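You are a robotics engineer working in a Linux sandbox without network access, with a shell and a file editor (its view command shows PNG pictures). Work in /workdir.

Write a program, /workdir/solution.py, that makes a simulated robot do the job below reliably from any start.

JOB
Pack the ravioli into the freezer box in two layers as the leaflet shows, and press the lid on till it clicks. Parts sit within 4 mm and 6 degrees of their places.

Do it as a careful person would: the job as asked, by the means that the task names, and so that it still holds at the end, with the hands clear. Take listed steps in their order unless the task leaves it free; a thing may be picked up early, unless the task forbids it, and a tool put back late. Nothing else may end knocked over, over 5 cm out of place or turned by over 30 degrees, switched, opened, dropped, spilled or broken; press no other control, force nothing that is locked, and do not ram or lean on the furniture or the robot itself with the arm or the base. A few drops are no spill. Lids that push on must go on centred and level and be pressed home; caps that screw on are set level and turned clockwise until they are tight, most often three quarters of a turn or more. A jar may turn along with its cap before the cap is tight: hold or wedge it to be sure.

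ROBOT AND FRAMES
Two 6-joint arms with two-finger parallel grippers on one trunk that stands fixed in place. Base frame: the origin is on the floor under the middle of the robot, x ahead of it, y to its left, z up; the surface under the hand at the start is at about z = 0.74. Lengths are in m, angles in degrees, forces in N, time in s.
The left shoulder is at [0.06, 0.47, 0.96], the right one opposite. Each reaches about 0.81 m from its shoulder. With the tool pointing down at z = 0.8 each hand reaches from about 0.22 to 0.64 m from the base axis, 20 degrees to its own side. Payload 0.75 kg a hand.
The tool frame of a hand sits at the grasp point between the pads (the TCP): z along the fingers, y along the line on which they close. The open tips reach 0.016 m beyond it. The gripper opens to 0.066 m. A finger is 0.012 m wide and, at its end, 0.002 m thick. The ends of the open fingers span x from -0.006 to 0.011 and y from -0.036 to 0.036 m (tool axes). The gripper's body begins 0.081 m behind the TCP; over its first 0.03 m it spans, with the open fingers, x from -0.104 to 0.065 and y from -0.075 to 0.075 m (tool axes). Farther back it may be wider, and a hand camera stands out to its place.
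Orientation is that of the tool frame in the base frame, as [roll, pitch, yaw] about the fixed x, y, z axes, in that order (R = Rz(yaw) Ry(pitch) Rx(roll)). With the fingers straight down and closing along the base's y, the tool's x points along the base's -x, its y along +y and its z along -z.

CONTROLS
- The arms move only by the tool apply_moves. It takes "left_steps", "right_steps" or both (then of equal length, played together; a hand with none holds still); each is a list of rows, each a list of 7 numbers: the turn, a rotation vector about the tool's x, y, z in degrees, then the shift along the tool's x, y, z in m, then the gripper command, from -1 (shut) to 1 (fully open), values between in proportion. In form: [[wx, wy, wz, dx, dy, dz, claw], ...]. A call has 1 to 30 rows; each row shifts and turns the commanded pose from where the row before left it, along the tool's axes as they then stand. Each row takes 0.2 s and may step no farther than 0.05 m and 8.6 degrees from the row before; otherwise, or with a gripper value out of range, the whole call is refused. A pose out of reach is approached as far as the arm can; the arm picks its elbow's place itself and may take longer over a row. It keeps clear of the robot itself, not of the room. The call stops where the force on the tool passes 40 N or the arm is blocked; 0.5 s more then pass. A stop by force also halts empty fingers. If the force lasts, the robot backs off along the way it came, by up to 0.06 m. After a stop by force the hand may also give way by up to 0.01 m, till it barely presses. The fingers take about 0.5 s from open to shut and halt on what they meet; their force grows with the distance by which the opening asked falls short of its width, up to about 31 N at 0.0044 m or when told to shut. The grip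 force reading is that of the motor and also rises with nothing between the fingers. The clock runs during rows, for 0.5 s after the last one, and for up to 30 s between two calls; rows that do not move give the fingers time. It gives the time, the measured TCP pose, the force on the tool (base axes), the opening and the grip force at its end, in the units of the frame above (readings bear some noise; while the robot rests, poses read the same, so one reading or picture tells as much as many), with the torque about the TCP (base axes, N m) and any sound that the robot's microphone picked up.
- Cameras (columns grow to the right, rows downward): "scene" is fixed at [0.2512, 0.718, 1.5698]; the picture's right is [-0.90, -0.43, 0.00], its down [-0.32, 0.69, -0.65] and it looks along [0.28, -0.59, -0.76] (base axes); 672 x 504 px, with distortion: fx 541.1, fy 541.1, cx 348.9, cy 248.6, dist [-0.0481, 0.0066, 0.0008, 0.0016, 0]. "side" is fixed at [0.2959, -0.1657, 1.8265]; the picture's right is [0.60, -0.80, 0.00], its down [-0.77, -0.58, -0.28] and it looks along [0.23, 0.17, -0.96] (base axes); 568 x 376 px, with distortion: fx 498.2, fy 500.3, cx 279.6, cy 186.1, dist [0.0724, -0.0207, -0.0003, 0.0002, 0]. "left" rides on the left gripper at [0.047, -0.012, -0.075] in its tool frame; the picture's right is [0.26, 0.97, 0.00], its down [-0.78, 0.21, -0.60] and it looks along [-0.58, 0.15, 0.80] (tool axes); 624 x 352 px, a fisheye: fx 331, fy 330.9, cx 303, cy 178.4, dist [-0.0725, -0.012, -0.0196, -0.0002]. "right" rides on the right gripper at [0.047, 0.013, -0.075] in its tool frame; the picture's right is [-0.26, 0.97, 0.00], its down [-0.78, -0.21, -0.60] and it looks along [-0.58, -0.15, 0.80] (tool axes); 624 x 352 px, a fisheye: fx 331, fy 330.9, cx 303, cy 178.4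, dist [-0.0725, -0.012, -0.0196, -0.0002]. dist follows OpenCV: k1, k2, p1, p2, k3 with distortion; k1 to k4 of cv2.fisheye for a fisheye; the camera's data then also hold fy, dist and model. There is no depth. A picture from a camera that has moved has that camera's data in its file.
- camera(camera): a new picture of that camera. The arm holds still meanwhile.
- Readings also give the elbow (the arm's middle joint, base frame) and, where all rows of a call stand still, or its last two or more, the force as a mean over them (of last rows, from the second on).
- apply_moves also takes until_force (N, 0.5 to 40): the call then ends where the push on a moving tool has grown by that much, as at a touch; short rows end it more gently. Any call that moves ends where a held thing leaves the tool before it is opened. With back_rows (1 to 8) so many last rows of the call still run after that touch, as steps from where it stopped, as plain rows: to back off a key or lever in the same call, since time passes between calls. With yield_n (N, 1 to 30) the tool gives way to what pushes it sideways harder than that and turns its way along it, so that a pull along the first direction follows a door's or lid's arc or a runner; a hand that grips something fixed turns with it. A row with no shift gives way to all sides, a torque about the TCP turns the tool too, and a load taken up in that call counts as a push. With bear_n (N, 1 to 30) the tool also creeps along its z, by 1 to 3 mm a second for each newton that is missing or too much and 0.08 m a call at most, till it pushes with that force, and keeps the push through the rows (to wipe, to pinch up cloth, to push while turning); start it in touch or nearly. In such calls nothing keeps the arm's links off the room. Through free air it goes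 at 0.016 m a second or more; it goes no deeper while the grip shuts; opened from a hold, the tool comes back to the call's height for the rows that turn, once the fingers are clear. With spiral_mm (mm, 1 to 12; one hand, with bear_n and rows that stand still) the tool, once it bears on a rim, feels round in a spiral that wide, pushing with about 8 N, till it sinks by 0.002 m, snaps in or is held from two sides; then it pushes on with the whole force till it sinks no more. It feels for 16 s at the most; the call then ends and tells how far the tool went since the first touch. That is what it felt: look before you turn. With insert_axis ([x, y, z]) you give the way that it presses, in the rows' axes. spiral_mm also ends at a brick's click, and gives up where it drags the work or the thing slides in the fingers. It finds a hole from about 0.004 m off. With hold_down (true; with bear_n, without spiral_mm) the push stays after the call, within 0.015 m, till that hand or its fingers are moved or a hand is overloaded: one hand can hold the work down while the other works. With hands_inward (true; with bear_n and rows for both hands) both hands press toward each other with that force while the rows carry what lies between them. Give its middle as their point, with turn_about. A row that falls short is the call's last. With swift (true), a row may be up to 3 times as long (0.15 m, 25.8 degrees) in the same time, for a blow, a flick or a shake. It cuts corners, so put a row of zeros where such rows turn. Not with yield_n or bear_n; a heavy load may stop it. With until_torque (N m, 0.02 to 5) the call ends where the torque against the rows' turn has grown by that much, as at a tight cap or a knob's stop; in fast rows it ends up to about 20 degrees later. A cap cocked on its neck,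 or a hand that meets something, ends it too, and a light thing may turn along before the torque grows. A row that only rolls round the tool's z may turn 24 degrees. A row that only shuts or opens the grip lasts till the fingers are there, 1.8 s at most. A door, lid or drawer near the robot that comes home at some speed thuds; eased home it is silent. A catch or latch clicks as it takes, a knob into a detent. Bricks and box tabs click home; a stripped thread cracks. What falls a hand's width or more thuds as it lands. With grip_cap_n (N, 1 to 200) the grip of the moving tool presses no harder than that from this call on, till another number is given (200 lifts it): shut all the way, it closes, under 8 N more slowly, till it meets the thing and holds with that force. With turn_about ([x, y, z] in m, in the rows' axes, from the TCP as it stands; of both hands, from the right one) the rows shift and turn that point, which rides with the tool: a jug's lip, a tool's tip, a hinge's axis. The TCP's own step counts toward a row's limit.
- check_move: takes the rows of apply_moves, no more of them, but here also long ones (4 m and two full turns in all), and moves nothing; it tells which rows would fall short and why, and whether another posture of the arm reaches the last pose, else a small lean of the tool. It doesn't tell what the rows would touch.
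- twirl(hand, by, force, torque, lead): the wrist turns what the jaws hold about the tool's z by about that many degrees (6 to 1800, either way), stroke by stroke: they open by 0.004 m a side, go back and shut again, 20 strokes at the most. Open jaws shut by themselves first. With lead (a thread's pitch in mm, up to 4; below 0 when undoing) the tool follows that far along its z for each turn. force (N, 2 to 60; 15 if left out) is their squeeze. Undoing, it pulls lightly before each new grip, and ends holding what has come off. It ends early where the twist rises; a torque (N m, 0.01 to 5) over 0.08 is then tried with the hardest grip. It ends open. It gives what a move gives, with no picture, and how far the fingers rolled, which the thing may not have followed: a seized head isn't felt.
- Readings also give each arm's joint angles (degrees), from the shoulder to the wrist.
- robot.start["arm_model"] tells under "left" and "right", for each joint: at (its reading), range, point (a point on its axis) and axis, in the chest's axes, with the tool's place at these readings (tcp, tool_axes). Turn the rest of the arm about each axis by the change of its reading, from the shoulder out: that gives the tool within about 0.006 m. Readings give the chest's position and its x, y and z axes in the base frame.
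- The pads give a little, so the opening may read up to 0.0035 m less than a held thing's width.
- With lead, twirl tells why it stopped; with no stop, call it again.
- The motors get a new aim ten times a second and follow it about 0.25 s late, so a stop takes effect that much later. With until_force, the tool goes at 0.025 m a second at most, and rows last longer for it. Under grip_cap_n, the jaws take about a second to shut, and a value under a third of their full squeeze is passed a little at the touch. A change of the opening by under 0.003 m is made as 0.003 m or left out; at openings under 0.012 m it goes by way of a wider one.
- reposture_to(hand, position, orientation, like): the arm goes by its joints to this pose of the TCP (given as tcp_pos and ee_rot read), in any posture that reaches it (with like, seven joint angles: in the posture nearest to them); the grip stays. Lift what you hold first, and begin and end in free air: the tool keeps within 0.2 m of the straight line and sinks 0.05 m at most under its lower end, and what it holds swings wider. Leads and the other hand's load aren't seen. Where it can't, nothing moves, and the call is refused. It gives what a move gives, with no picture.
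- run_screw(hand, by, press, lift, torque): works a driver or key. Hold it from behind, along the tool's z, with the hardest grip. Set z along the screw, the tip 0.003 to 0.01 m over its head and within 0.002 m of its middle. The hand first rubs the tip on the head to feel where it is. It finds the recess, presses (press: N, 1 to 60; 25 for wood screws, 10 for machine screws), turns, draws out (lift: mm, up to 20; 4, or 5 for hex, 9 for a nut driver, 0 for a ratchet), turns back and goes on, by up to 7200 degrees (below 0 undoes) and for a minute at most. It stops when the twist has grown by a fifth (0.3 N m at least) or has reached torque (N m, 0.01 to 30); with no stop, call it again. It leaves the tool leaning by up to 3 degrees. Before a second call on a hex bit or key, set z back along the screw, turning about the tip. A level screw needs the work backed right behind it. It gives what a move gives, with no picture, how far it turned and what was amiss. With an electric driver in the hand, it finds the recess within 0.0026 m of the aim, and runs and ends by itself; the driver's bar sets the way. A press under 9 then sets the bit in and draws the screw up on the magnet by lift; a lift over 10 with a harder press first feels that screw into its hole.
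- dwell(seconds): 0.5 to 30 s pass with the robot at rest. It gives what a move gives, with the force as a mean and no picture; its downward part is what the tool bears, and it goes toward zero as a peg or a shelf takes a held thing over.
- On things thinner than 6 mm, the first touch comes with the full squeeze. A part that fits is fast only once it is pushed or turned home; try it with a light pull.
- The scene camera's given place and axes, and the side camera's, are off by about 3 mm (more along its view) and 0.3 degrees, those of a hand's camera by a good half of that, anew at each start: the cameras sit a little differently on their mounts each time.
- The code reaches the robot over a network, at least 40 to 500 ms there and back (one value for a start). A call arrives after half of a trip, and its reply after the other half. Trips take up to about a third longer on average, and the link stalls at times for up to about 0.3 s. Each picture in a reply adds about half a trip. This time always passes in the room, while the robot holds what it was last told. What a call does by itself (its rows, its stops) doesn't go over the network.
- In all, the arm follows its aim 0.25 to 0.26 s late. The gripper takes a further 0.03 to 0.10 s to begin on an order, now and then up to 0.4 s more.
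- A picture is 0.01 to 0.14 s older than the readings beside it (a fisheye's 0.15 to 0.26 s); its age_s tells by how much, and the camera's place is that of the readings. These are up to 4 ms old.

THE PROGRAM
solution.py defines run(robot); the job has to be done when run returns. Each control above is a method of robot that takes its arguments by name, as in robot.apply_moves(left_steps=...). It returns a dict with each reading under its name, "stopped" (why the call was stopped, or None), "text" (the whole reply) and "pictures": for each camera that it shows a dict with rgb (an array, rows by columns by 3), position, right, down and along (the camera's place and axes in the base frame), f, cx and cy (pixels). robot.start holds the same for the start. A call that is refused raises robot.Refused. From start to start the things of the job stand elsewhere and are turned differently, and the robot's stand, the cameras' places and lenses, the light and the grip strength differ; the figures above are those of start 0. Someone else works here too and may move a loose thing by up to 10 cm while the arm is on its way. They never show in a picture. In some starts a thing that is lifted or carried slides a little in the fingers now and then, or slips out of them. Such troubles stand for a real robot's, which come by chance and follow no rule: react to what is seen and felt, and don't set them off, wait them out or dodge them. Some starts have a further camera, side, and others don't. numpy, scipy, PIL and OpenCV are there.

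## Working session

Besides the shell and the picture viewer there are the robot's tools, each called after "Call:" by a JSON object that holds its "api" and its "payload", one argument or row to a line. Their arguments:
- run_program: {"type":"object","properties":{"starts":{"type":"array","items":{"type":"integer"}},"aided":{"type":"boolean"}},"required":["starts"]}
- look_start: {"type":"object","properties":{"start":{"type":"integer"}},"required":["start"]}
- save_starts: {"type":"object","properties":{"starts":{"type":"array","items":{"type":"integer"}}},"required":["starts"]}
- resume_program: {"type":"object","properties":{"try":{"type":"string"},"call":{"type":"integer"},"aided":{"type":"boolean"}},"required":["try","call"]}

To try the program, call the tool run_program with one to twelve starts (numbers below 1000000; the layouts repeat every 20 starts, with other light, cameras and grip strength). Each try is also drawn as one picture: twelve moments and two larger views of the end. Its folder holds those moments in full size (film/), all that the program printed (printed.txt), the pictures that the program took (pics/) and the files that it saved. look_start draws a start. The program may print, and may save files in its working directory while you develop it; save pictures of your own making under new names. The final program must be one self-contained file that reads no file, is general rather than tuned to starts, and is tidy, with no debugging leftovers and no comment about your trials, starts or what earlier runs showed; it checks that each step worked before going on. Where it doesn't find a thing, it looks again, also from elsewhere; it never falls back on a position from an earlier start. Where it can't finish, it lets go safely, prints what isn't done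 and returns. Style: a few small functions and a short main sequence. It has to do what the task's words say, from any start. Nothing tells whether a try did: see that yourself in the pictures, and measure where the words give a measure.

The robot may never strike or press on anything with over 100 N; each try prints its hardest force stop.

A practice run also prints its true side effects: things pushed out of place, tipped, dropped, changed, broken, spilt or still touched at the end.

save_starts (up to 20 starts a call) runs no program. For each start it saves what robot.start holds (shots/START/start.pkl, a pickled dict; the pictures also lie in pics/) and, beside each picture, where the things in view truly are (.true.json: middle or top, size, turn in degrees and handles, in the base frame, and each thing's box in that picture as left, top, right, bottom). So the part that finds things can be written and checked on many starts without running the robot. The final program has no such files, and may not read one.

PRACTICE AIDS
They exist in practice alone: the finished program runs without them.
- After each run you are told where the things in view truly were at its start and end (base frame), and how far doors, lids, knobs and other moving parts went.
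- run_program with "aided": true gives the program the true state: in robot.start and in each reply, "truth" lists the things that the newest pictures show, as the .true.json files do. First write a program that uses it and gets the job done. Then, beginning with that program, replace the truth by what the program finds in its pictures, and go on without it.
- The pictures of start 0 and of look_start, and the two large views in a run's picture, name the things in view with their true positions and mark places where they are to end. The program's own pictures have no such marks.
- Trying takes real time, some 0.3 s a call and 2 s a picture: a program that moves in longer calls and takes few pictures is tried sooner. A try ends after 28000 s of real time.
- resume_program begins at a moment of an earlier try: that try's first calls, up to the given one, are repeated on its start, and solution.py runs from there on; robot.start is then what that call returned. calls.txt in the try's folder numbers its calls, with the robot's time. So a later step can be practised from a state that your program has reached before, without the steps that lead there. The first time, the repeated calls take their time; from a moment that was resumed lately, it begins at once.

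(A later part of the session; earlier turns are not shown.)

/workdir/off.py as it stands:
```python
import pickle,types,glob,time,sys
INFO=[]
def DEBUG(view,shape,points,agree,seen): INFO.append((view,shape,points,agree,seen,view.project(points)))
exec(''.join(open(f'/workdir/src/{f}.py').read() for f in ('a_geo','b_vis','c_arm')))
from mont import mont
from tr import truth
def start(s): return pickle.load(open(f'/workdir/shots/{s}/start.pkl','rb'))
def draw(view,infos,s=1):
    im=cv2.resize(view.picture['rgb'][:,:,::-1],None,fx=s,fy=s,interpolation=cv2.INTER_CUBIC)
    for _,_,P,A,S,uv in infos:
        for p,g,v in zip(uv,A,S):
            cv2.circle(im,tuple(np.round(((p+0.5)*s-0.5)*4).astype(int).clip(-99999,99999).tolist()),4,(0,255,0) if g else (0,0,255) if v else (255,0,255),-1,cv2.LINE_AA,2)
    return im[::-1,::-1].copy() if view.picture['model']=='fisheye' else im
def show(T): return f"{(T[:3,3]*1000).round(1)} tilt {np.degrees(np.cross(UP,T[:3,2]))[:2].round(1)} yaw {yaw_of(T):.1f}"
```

```bash
cd /workdir && cat src/e_job.py src/f_main.py dev.py mk.sh e.py
```

```text
# ---------------------------------------------------------------- the steps of the job

FLOOR, SHELF_REST, SHELF_FLOOR, LID_REST, RIM = 0.004, 0.026, 0.029, 0.047, 0.054  # heights in the box
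LEAN = -17  # leaning back like this, the fingers fit into a cell


def park_lid(arm, lid):
    """Lay the lid on the table beside the board, which frees the wood in front of the right arm."""
    rests = [arm.board @ frame((-0.03, -0.545, TABLE_Z - BOARD_Z), yaw) for yaw in (0, 180)]
    if not arm.load:
        find(arm, lid)
        pick(arm, lid, easiest(arm, [(cost, [lid.pose @ grasp, rest @ grasp], grasp)
                                     for (cost, grasp), rest in product(rib_grasps(0.014), rests)]))
    set_down(arm, easiest(arm, [(0, [rest @ inv(arm.held)], rest) for rest in rests]))


def bring_box(arm, box):
    """Carry the box by a wall to where the right hand reaches all of its cells."""
    goals = [arm.board @ frame((0.072, -0.295, 0), yaw) for yaw in (90, 270)]
    grasps = [(0.3 * cost + abs(grasp[0, 3]) / 0.06, frame(yaw=wall) @ frame((0, half, 0)) @ grasp)
              for wall, half, most in ((0, 0.065, 0.06), (180, 0.065, 0.06), (90, 0.095, 0.035), (270, 0.095, 0.035))
              for cost, grasp in rib_grasps(0.034, np.linspace(-most, most, 5), range(-15, 26, 5))]
    if not arm.load:
        find(arm, box)
        pick(arm, box, easiest(arm, [(cost + abs(wrap(yaw_of(goal) - yaw_of(box.pose))) / 180, [box.pose @ grasp, goal @ grasp], grasp)
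                                     for (cost, grasp), goal in product(grasps, goals)]))
    goal = easiest(arm, [(abs(wrap(yaw_of(goal) - yaw_of(box.pose))) / 180, [goal @ inv(arm.held)], goal) for goal in goals])
    set_down(arm, goal, 0.04)
    find(arm, box)
    if norm((goal - box.pose)[:2, 3]) > 0.025:
        raise Trouble("the box did not arrive")


def take(arm, part, grasps):
    """Have a part in hand so that the hand also reaches its place. Gives that place, either way round."""
    box, places = part.box, [part.place @ frame(yaw=yaw) for yaw in (0, 180)]
    if not arm.load:
        pick(arm, part, easiest(arm, [(cost, [part.pose @ grasp, box.pose @ place @ grasp], grasp)
                                      for (cost, grasp), place in product(grasps, places)]))
        lift(arm)
    if arm.blinkered:
        find(arm, box, again=False)
    hands = [box.pose @ place @ inv(arm.held) for place in places]
    return easiest(arm, [(abs(arm.twist(hand) - arm.twist(arm.pose)) / 360, [hand], place) for hand, place in zip(hands, places)])


def lower(arm, goal):
    """Go down to where the held part rests, giving up at a push."""
    arm.move(goal, speed=0.02, until_force=12)
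    if (arm.pose - goal)[2, 3] > 0.004:
        raise Trouble(f"the {arm.load.shape.name} does not go down")


def release(arm, part, room, rise):
    """Leave a part in its place, and see that it sits right. Each miss makes the check a little milder."""
    let_go(arm, room, rise)
    look_at(arm, part.box, part)
    if not part.is_home():
        part.tolerance = min(part.tolerance + 0.0003, TOLERANCE)
        raise Trouble(f"the {part.shape.name} is off its place")


def draw_closer(arm, divider):
    """Take a short divider by its near end and slide it along its stand."""
    grasp = easiest(arm, [(cost, [divider.pose @ grasp], grasp) for cost, grasp in rib_grasps(0.013, (-0.05,), range(20, 41, 5))])
    pick(arm, divider, grasp)
    arm.move(frame(0.044 * np.sign(grasp[0, 3]) * divider.pose[:3, 0]) @ arm.pose, speed=0.02)
    let_go(arm)
    look_at(arm, divider)


def fit_divider(arm, divider):
    """Lower a divider slantwise into the box, turn it in line with its guides, and slide it down them."""
    box, grasps = divider.box, rib_grasps(0.011, (0,) if divider.shape is LONG else (-0.015, 0.018))
    if not arm.load:
        find(arm, divider)
        if divider.is_home():
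            return
        if min(arm.strain(divider.pose @ grasp) for _, grasp in grasps) > 1:
            draw_closer(arm, divider)
    slot, slant = take(arm, divider, grasps), frame(yaw=18 if divider.shape is LONG else 24)

    def aim(height, change=np.eye(4)):
        return raised(slot @ change, height) @ inv(arm.held)

    approach(arm, box, frame(-0.06 * np.cross(aim(0)[:3, 1], UP)) @ aim(0.07))
    approach(arm, box, aim(0.06, slant))
    arm.ease(box.pose @ aim(0.055, slant), 0.002)
    arm.move(box.pose @ aim(0.034, slant), box.pose @ aim(0.032), speed=0.04)
    look_at(arm, box)
    arm.ease(box.pose @ aim(0.026))
    lower(arm, box.pose @ aim(0))
    release(arm, divider, 0.012, 0.07)


def dome_grasp(arm, raviolo, headings, leans, cost=lambda hand: 0):
    """The easiest pose of the hand on a raviolo's dome."""
    hands = [hand_at(raviolo.pose[:3, 3] + UP * 0.0073, heading, lean) for heading, lean in product(headings, leans)]
    return inv(upright(raviolo.pose)) @ easiest(arm, [(cost(hand), [hand], hand) for hand in hands])


def resting(arm, place, heading, lean):
    """The pose of the hand that has the lowest edge of the held raviolo at the height of a place."""
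    hand = hand_at((0, 0, 0), heading, lean)
    return frame(place - (hand @ arm.held)[:3, 3] + UP * 0.023 * norm((hand @ arm.held)[:2, 2])) @ hand


def stock(arm):
    """The middle of the left half of the board, where the ravioli lie."""
    return arm.board @ frame((0.03, 0.31, 0))


def stand_by(arm):
    survey(arm, stock(arm), 0, 0.23)


def ferry(arm, raviolo, relay):
    """Bring a raviolo from the left half of the board to the place that both hands reach."""
    def awkward(hand):  # at the board's edge, both fingers should be equally far from it
        depths = np.clip([inset(arm, hand @ frame((0, side, 0))) for side in (-0.035, 0.035)], -0.02, 0.02)
        return abs(depths[0] - depths[1]) / 0.01 + abs(hand[2, 0] + 0.3) / 0.3 + abs(arm.twist(hand)) / 90

    if not arm.load:
        find(arm, raviolo)
        approach(arm, raviolo, raised(dome_grasp(arm, raviolo, [bearing(raviolo.pose[:3, 3] - arm.shoulder)], [30]), 0.07) @ frame((0.02, 0, 0)))
        pick(arm, raviolo, dome_grasp(arm, raviolo, range(0, 360, 10), range(0, 31, 5), awkward))
        lift(arm)
    hands = [resting(arm, relay + UP * 0.001, bearing(relay - arm.shoulder) + swing, lean)
             for swing, lean in product((-15, 0, 15), range(0, 36, 3))]
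    goal = easiest(arm, [(6 * norm((hand @ arm.held)[:2, 2]), [hand], hand) for hand in hands])
    arm.travel(raised(goal, 0.02))
    arm.move(goal, speed=0.04)
    let_go(arm, 0.02, 0.04)
    stand_by(arm)


def cell_heading(arm, box, cell):
    """The heading, in the box's frame, at which a hand that leans back is clear of a cell's walls."""
    corner = abs(cell[0]) > 0.031
    inward, swings = bearing(-np.sign(cell) * (corner, 1, 0)), range(-9, 10, 3) if corner else range(-30, 31, 5)
    return easiest(arm, [(abs(swing) / 30, [box.pose @ hand_at(cell, inward + swing, LEAN)], inward + swing) for swing in swings])


def lay_raviolo(arm, raviolo):
    """Put a raviolo into its cell."""
    box, cell = raviolo.box, raviolo.place[:3, 3]
    heading, (drop, room) = cell_heading(arm, box, cell), (0.0035, 0.007) if cell[2] < SHELF_REST else (0.001, 0.014)

    def aim(height):
        return resting(arm, cell + UP * height, heading, LEAN)

    if not arm.load:
        walled = [cell_heading(arm, box, apply(inv(box.pose), raviolo.pose[:3, 3])) + yaw_of(box.pose)]
        pick(arm, raviolo, dome_grasp(arm, raviolo, walled if raviolo.inside(raviolo.pose) else range(0, 360, 10), [LEAN],
                                      lambda hand: abs(wrap(heading_of(hand) - heading - yaw_of(box.pose))) / 360))
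        lift(arm)
    approach(arm, box, aim(0.062 - cell[2]))
    arm.move(box.pose @ aim(drop + 0.02), speed=0.04)
    arm.ease(box.pose @ aim(drop), tries=2)
    note("at", show(frame(-cell) @ inv(box.pose) @ arm.pose @ arm.held))
    release(arm, raviolo, room, 0.065)


def pack_raviolo(left, right, raviolo):
    """Fetch a raviolo with the left hand, unless the right one has it within reach, and lay it."""
    spots = apply(left.board, [(-0.125, 0, 0), (-0.08, -0.078, 0), (-0.08, 0.078, 0)])  # where the dividers stood
    relay = min(spots, key=lambda spot: max(norm(spot - arm.shoulder) for arm in (left, right)))

    def beyond():
        return right.strain(upright(raviolo.pose) @ dome_grasp(right, raviolo, range(0, 360, 10), [LEAN])) > 1

    if not (left.load or right.load or beyond()):
        find(right, raviolo)
        if raviolo.is_home():
            return
    if left.load or not right.load and beyond():
        survey(right, raviolo.box.pose)
        ferry(left, raviolo, relay)
        raviolo.put(raviolo.pose, right)
    lay_raviolo(right, raviolo)


def nestle(arm, place, side, depth):
    """Dip a corner of the held part past the box's rim, inside (side 1) or outside (-1), draw it against the walls
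    and level it. Gives the part's place as the walls have shown it, with the hand's pull on them eased."""
    corner = np.sign(apply(inv(place), arm.shoulder)) * (1, 1, 0)
    pivot, rim = corner * arm.load.shape.size / 2, RIM - arm.load.place[2, 3]

    def aim(height, pull, tilt):
        tilted = frame(pivot + side * pull * corner, R=turn(tilt * np.cross(UP, corner) * np.radians((7, 5, 0))))
        return raised(place @ tilted @ frame(-pivot), rim + height) @ inv(arm.held)

    arm.travel(aim(0.02, -0.004, 1))
    look(arm)
    arm.ease(aim(0.005, -0.004, 1), 0.002, 3)
    lower(arm, aim(-depth, -0.004, 1))
    arm.move(aim(-depth, 0.005, 1), aim(-depth, 0.005, 0), speed=0.02)
    return frame((*(arm.pose @ arm.held)[:2, 3], place[2, 3]), R=place[:3, :3]) @ frame(-0.0015 * side * corner)


def fit_shelf(arm, shelf):
    """Lower the shelf into the box, onto the dividers."""
    if not arm.load:
        find(arm, shelf)
        if shelf.is_home():
            return
    place = take(arm, shelf, rib_grasps(0.011))
    goal = nestle(arm, shelf.box.pose @ place, 1, 0.009) @ inv(arm.held)
    arm.move(raised(goal, 0.008), speed=0.02, until_force=12)
    arm.ease(raised(goal, 0.005), tries=2)
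    lower(arm, goal)
    release(arm, shelf, 0.012, 0.09)


def close_lid(arm, lid):
    """Set the lid on the box and press it till it clicks."""
    if "snap" in arm.heard:
        return
    if not arm.load:
        find(arm, lid)
    place = take(arm, lid, rib_grasps(0.014, leans=(-5, 0, 5)))
    goal = nestle(arm, lid.box.pose @ place, -1, 0.0055) @ inv(arm.held)
    arm.move(raised(goal, -0.002), speed=0.02, until_force=6)
    for force in (19, 23, 28):
        if "snap" not in arm.heard:
            press(arm, force)
    press(arm, 2)
    if "snap" not in arm.heard:
        raise Trouble("the lid did not click")
    let_go(arm, 0.02, 0.1)


def press(arm, force):
    arm.send(np.zeros((15, 6)), bear_n=force, insert_axis=[float(v) for v in -UP @ arm.pose[:3, :3]])


# ---------------------------------------------------------------- the job

def plan(left, right):
    """The box, and the steps in their order, each as (what it is, function, arguments)."""
    def on_board(x, y):
        return right.board @ frame((x, y, 0), 90)

    def layer(height, length, width, middle, corners):
        ravioli = [Part(RAVIOLI[corners if x else middle], stock(left), box, frame((x, y, height)), 0.3)
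                   for x, y in product((-length, 0, length), (-width, width))]
        return [(raviolo.shape.name, pack_raviolo, left, right, raviolo) for raviolo in ravioli]

    box = Thing(right, BOX, on_board(0.04, 0))
    lid = Part(LID, on_board(0.06, -0.26), box, frame(UP * LID_REST))
    shelf = Part(SHELF, on_board(-0.07, -0.26), box, frame(UP * SHELF_REST))
    dividers = [Part(LONG, on_board(-0.125, 0), box, frame(UP * FLOOR)),
                *(Part(SHORT, on_board(-0.08, side * 0.078), box, frame((side * 0.031, 0, FLOOR), 90)) for side in (-1, 1))]
    return box, [("room for the box", park_lid, right, lid), ("box", bring_box, right, box),
                 *((divider.shape.name, fit_divider, right, divider) for divider in dividers),
                 *layer(FLOOR, 0.062, 0.032, "orange", "orange"),
                 ("shelf", fit_shelf, right, shelf),
                 *layer(SHELF_FLOOR, 0.0613, 0.0312, "pink", "green"),
                 ("lid", close_lid, right, lid)]


def rise(arm):
    """Get a hand up and clear, and open it if it is empty."""
    height = max(CLEAR_Z - arm.pose[2, 3], 0.002)
    if arm.load:
        arm.move(raised(arm.pose, height), speed=0.05)
    elif arm.claw < 1 or height > 0.02:
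        let_go(arm, 0.005, height)


def regroup(left, right, box):
    """After a trouble: get the hands out of each other's way, and see where the box is."""
    rise(left)
    rise(right)
    if not left.load:
        stand_by(left)
    if right.load is not box:
        find(right, box)


def attempt(arms, box, step, *arguments):
    """Do a step, starting it again after each trouble. Tells whether it got done."""
    for again in range(8):
        try:
            if again:
                regroup(*arms, box)
            step(*arguments)
            return True
        except Trouble as trouble:
            print(trouble)
    return False


def give_up(arm):
    """Put back what a hand holds, and get the hand clear."""
    with suppress(Trouble):
        if arm.load:
            set_down(arm, arm.load.pose)
    with suppress(Trouble):
        let_go(arm, 0.005)


def run(robot):
    board = find_board(robot)
    arms = left, right = Arm(robot, "left", board), Arm(robot, "right", board)
    stand_by(left)
    box, steps = plan(left, right)
    for index, (name, *step) in enumerate(steps):
        if wanted(name) and not attempt(arms, box, *step):
            for arm in arms:
                give_up(arm)
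            print("Not done:", ", ".join(name for name, *_ in steps[index:]))
            return
        mark(name)
        inbox()
    print("The box is packed and its lid has clicked.")




# ======================= dev wrapper
import pickle as _pk, time as _time, traceback as _tb, builtins as _bi
np.set_printoptions(suppress=True,linewidth=200)
class _Dev:
    n=0; truth=None; log=[]; k=0; pic_call=0; clock=0; out=[]; arm=None
def show(T): return "None" if T is None else f"{(T[:3,3]*1000).round(1)} t{np.degrees(np.cross(UP,T[:3,2]))[:2].round(1)} y{yaw_of(T):.1f}"
def showh(T): return f"{(T[:3,3]*1000).round(1)} hd {heading_of(T):.1f} lean {np.degrees(np.arcsin(-T[2,0])):.1f} roll {np.degrees(np.arcsin(T[2,1])):.1f}"
def note(*a): _Dev.out.append(' '.join(str(x) for x in a))
def say(*a): note(*a); _bi.print(f'[{_Dev.n}]',*a)
print=say
def mark(s): note(f'== {s} call {_Dev.n} clock {_Dev.clock}')
_fit=fit
def fit(view,shape,guess,prior):
    F=_fit(view,shape,guess,prior); T,sc=F[:2]
    _Dev.log.append(dict(call=_Dev.pic_call,cam={k:v for k,v in view.picture.items() if k!='rgb'},pose=view.pose.copy(),shape=shape.name,guess=guess,prior=prior,T=T,sc=sc,truth=_Dev.truth,hidden=getattr(view,'hidden',[])[:],hv=getattr(view,'hv',None)))
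    if view.pose[2,3]<0.3: note(f"   hand#{_Dev.pic_call} {shape.name} sc {sc:.2f} d{((T-guess)[:3,3]*1000).round(1)} r{np.degrees(rotvec(T[:3,:3]@guess[:3,:3].T)).round(1)}")
    return F
_hide=View.hide
def _hd(s,shape,pose): s.hidden=getattr(s,'hidden',[])+[(shape.name,pose)]; return _hide(s,shape,pose)
View.hide=_hd
_hv=hand_view
def hand_view(p,m,w):
    v=_hv(p,m,w); v.hv=(m,w); return v
_spot=Thing.spot
def _sp(s,view,*a,**k):
    n=len(_Dev.log); ok=_spot(s,view,*a,**k); E=_Dev.log[n:]; tr=''; T=s.pose
    C=[t for t in _Dev.truth or [] if s.shape.name in t['name']]
    if C:
        t=min(C,key=lambda t:norm(np.array(t['centre'][:2])-T[:2,3])); tr=f"TRUE {(np.array(t['centre'])*1000).round().astype(int)} y{t['yaw']:.0f} t{t['tilt']}"
    b=min(E,key=lambda e:norm(e['T'][:2,3]-T[:2,3])); 
    for e in E: e['chosen']=e is b
    note(f"   spot#{_Dev.pic_call} {s.shape.name} {'' if ok else 'NOT SEEN'} {show(T)} {[round(float(e['sc']),2) for e in E]} inn{((b['T']-E[0]['guess'])[:3,3]*1000).round(1)} {tr}"+(f" E{np.degrees(s.arm.errors[:6]).round(1)}" if s.shape.broad else ''))
    return ok
Thing.spot=_sp
class _Proxy:
    def __init__(s,r): s._r=r; s.start=r.start; s.Refused=r.Refused; _Dev.truth=r.start.get('truth')
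    def __getattr__(s,name):
        f=getattr(s._r,name)
        def call(*a,**k):
            r=f(*a,**k); _Dev.n+=1; _Dev.clock=r.get('clock',_Dev.clock)
            if name=='camera': _Dev.pic_call=_Dev.n; _Dev.truth=r.get('truth'); cv2.imwrite(f'p{_Dev.n:04d}.png',list(r['pictures'].values())[0]['rgb'][:,:,::-1])
            if r.get('stopped'): (note if 'as much as was asked' in r['stopped'] else say)(f"   !! call {_Dev.n} stopped: {r['stopped'][:130]}")
            for key in r:
                if 'sound' in key or 'heard' in key: say(f"   !! call {_Dev.n} {key}: {r[key]}")
            if any(w in r.get('text','').lower() for w in('sound','microphone','heard','click','thud')): note(f"   !! call {_Dev.n} text:",[l for l in r['text'].split('\n') if any(w in l.lower() for w in('sound','microphone','heard','click','thud'))])
            return r
        return call
_grip=Arm.grip
def _gr(s,w,**k):
    r=_grip(s,w,**k); note(f"   grip#{_Dev.n} {s.side} {w:.4f} {k} -> w {s.width} F {s.reply[s.side+'_gripper_force']} at {showh(s.pose)}"); return r
Arm.grip=_gr
_move=Arm.move
def _mv(s,*g,**k):
    r=_move(s,*g,**k); note(f"      mv#{_Dev.n} {s.side[0]} to {showh(g[-1])} off {((s.pose-g[-1])[:3,3]*1000).round(1)} r{np.degrees(rotvec(s.pose[:3,:3]@g[-1][:3,:3].T)).round(1)} F{s.reply[s.side+'_force']} st {s.strain(g[-1]):.2f}"); return r
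Arm.move=_mv
def tell(*names):
    for t in _Dev.truth or []:
        if any(n in t['name'] for n in names): note('   TRUE',t['name'],t['centre'],t['yaw'],'tilt',t['tilt'])
_run=run
def run(robot):
    try: _run(_Proxy(robot))
    except Trouble as t: say('GAVE UP',t)
    except Exception: say(_tb.format_exc()[-500:])
    finally: _pk.dump(_Dev.log,open('log.pkl','wb')); say('END clock',_Dev.clock); open('dev.txt','w').write('\n'.join(_Dev.out)+'\n')
def inbox():
    T=_Dev.truth or []; B=[t for t in T if t['name']=='freezer box']
    if not B: return
    b=frame(np.array(B[0]['centre'])-UP*0.027,B[0]['yaw'])
    for t in T:
        p=apply(inv(b),t['centre'])
        if (abs(p[:2])<(0.1,0.07)).all() and t is not B[0]: note('   INBOX',t['name'],(p*1000).round(1),'tilt',t['tilt'])
#!/bin/sh
cd /workdir; cat src/a_geo.py src/b_vis.py src/c_arm.py src/d_skill.py src/e_job.py src/f_main.py "$@" dev.py > solution.py; python3 -m py_compile solution.py
def wanted(name): return True
```

```bash
cd /workdir && cat ov.py ov2.py rv.py t30.py; ls runs | tail -30; ls runs/017_start118 runs/017_start118/* | head -60
```

```text
"""ov.py RUN call call ...: overlay of the logged fits"""
from off import *
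SH={s.name:s for s in list(globals().values())+list(RAVIOLI.values()) if isinstance(s,Shape)}
def rundir(r): return sorted(glob.glob(f'/workdir/runs/{r}*'))[-1]
def load(run):
    return pickle.load(open(rundir(run)+'/log.pkl','rb'))
def picfile(run,call):
    return f'{rundir(run)}/pics/000_scene.png' if call==0 else f'{rundir(run)}/p{call:04d}.png'
def view_of(run,e):
    pic=dict(e['cam'],rgb=cv2.imread(picfile(run,e['call']))[:,:,::-1].copy())
    v=hand_view(pic,*e['hv']) if e.get('hv') else View(pic); v.pose=e['pose']
    for n,p in e.get('hidden',[]): v.hide(SH[n],p)
    return v
def info(v,shape,T):
    P,ac,st,seen=edges(v,shape,T,3); return (v,shape,P,st[:,4:9].max(1)>0.3,seen,v.project(P))
if __name__=='__main__':
    run=sys.argv[1]; L=load(run); ims=[]; calls=[a for a in sys.argv[2:] if not a.startswith('x')]; sc=float(([a[1:] for a in sys.argv[2:] if a.startswith('x')] or [1])[0])
    allc=sorted(int(f[-8:-4]) for f in glob.glob(rundir(run)+'/p[0-9]*.png')); sel=[]
    for c in calls: lo,hi=(c.split('-')*2)[:2] if '-' in c else (c,c); sel+=[x for x in sorted(set(allc)) if int(lo)<=x<=int(hi)]
    for c in sel:
        E=[e for e in L if e['call']==c]
        if not E: im=cv2.imread(picfile(run,c)); im=im[::-1,::-1].copy() if im.shape[0]==352 else im; im=cv2.resize(im,None,fx=max(sc,1),fy=max(sc,1))
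        else:
            best={}
            for e in E:
                key=e['shape']
                if key not in best or (e.get('chosen',0),e['sc'])>(best[key].get('chosen',0),best[key]['sc']): best[key]=e
            im=draw(view_of(run,E[-1]),[info(view_of(run,e),SH[e['shape']],e['T']) for e in best.values()],max(sc,1))
        cv2.putText(im,str(c),(4,18),0,0.6,(0,255,255),2); ims.append(im)
    mont(ims,'/workdir/v/a.png',min(len(ims),max(1,int(3.05/sc))),min(sc,1))
"""ov2.py RUN:call RUN:call ... [xS]: overlays from several runs"""
from ov import *
sc=float(([a[1:] for a in sys.argv[1:] if a.startswith('x')] or [1])[0]); ims=[]; cache={}
for a in [a for a in sys.argv[1:] if ':' in a]:
    run,cs=a.split(':'); L=cache.setdefault(run,None) or load(run); cache[run]=L
    for c in map(int,cs.split(',')):
        E=[e for e in L if e['call']==c]
        if not E: im=cv2.imread(picfile(run,c)); im=im[::-1,::-1].copy() if im.shape[0]==352 else im; im=cv2.resize(im,None,fx=max(sc,1),fy=max(sc,1))
        else:
            best={}
            for e in E:
                key=e['shape']
                if key not in best or (e.get('chosen',0),e['sc'])>(best[key].get('chosen',0),best[key]['sc']): best[key]=e
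            im=draw(view_of(run,E[-1]),[info(view_of(run,e),SH[e['shape']],e['T']) for e in best.values()],max(sc,1))
        cv2.putText(im,f'{run[-3:]}:{c}',(4,18),0,0.6,(0,255,255),2); ims.append(im)
mont(ims,'/workdir/v/a.png',min(len(ims),max(1,int(3.05/sc))),min(sc,1))
"""rv.py RUN: true offsets of the ravioli from their cells, whenever they change"""
from ov import *
def offs(T):
    B=[t for t in T or [] if t['name']=='freezer box']
    if not B: return {}
    b=frame(np.array(B[0]['centre'])*(1,1,0),wrap(B[0]['yaw']-90,180)+90); out={}
    for t in T:
        p=apply(inv(b),t['centre'])*1000
        if 'raviol' in t['name'] and abs(p[0])<95 and abs(p[1])<65 and p[2]<815:
            up=p[2]>778; c=np.array([np.clip(round(p[0]/62),-1,1)*(61.3 if up else 62),np.sign(p[1])*(31.2 if up else 32)])
            out[(int(up),int(np.clip(round(p[0]/62),-1,1)),int(np.sign(p[1])))]=(p[:2]-c,t['tilt'])
    return out
if __name__=='__main__':
  for run in sys.argv[1:]:
    L=load(run); last={}; seen=set(); print('==',run)
    for e in L:
        if e['call'] in seen: continue
        seen.add(e['call']); o=offs(e['truth']); ch=[k for k in o if k in last and norm(o[k][0]-last[k][0])>1.9]; new=[k for k in o if k not in last]
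        if ch or new: print(e['call'],e['shape'],' '.join(f"{'NEW' if k in new else 'MOVED'}{k}:{o[k][0].round(1)}"+(f"t{o[k][1]}" if o[k][1] else '') for k in new+ch))
        for k in new+ch: last[k]=o[k]
from ov import *
run=sys.argv[1]; L=load(run); done=set()
for e in L:
    if int(sys.argv[2])<=e['call']<=int(sys.argv[3]) and e['call'] not in done:
        done.add(e['call']); print(e['call'],e['shape'],[(t['name'][:9],(np.array(t['centre'])*1000).round().astype(int).tolist(),t['yaw'],t['tilt']) for t in e['truth'] or [] if 'box' in t['name']])
014_start0
014_start10
014_start5
015_start1
015_start2
015_start4
016_start11
016_start13
016_start14
016_start15
016_start16
016_start17
016_start18
016_start3
016_start4
016_start7
016_start8
016_start9
017_start100
017_start101
017_start102
017_start103
017_start104
017_start105
017_start106
017_start107
017_start108
017_start109
017_start110
017_start118
runs/017_start118/calls.txt
runs/017_start118/dev.txt
runs/017_start118/film.png
runs/017_start118/log.pkl
runs/017_start118/p0003.png
runs/017_start118/p0005.png
runs/017_start118/p0007.png
runs/017_start118/p0017.png
runs/017_start118/p0019.png
runs/017_start118/p0021.png
runs/017_start118/p0030.png
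runs/017_start118/p0032.png
runs/017_start118/p0034.png
runs/017_start118/p0036.png
runs/017_start118/p0040.png
runs/017_start118/p0042.png
runs/017_start118/p0044.png
runs/017_start118/p0047.png
runs/017_start118/p0054.png
runs/017_start118/p0056.png
runs/017_start118/p0058.png
runs/017_start118/p0060.png
runs/017_start118/p0065.png
runs/017_start118/p0067.png
runs/017_start118/p0069.png
runs/017_start118/p0072.png
runs/017_start118/p0082.png
runs/017_start118/p0084.png
runs/017_start118/p0086.png
runs/017_start118/p0088.png
runs/017_start118/p0095.png
runs/017_start118/p0097.png
runs/017_start118/p0099.png
runs/017_start118/p0102.png
runs/017_start118/p0109.png
runs/017_start118/p0112.png
runs/017_start118/p0114.png
runs/017_start118/p0116.png
runs/017_start118/p0118.png
runs/017_start118/p0120.png
runs/017_start118/p0122.png
runs/017_start118/p0125.png
runs/017_start118/p0127.png
runs/017_start118/p0129.png
runs/017_start118/p0131.png
runs/017_start118/p0134.png
runs/017_start118/p0139.png
runs/017_start118/p0149.png
runs/017_start118/p0151.png
runs/017_start118/p0154.png
runs/017_start118/p0158.png
runs/017_start118/p0160.png
runs/017_start118/p0167.png
runs/017_start118/p0170.png
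runs/017_start118/p0172.png
runs/017_start118/p0174.png
runs/017_start118/p0177.png
runs/017_start118/p0181.png
runs/017_start118/p0190.png
runs/017_start118/p0192.png
```

```bash
cd /workdir && grep -n "== \|\]\|off its" runs/017_start118/dev.txt | grep "==\|!!\|off its\|not " | head -40; grep -n "== orange" runs/017_start118/dev.txt | tail -1
```

```text
16:== room for the box call 15 clock 35.4
32:== box call 30 clock 72.3
67:== long divider call 54 clock 119.5
107:== short divider call 82 clock 173.4
161:== short divider call 122 clock 256.2
215:== orange raviolo call 167 clock 352.5
266:== orange raviolo call 207 clock 443.6
324:== orange raviolo call 253 clock 540.6
380:== orange raviolo call 297 clock 639.3
439:the orange raviolo is off its place
446:== orange raviolo call 350 clock 762.5
504:== orange raviolo call 392 clock 857.1
568:the shelf is off its place
630:the shelf is off its place
504:== orange raviolo call 392 clock 857.1
```

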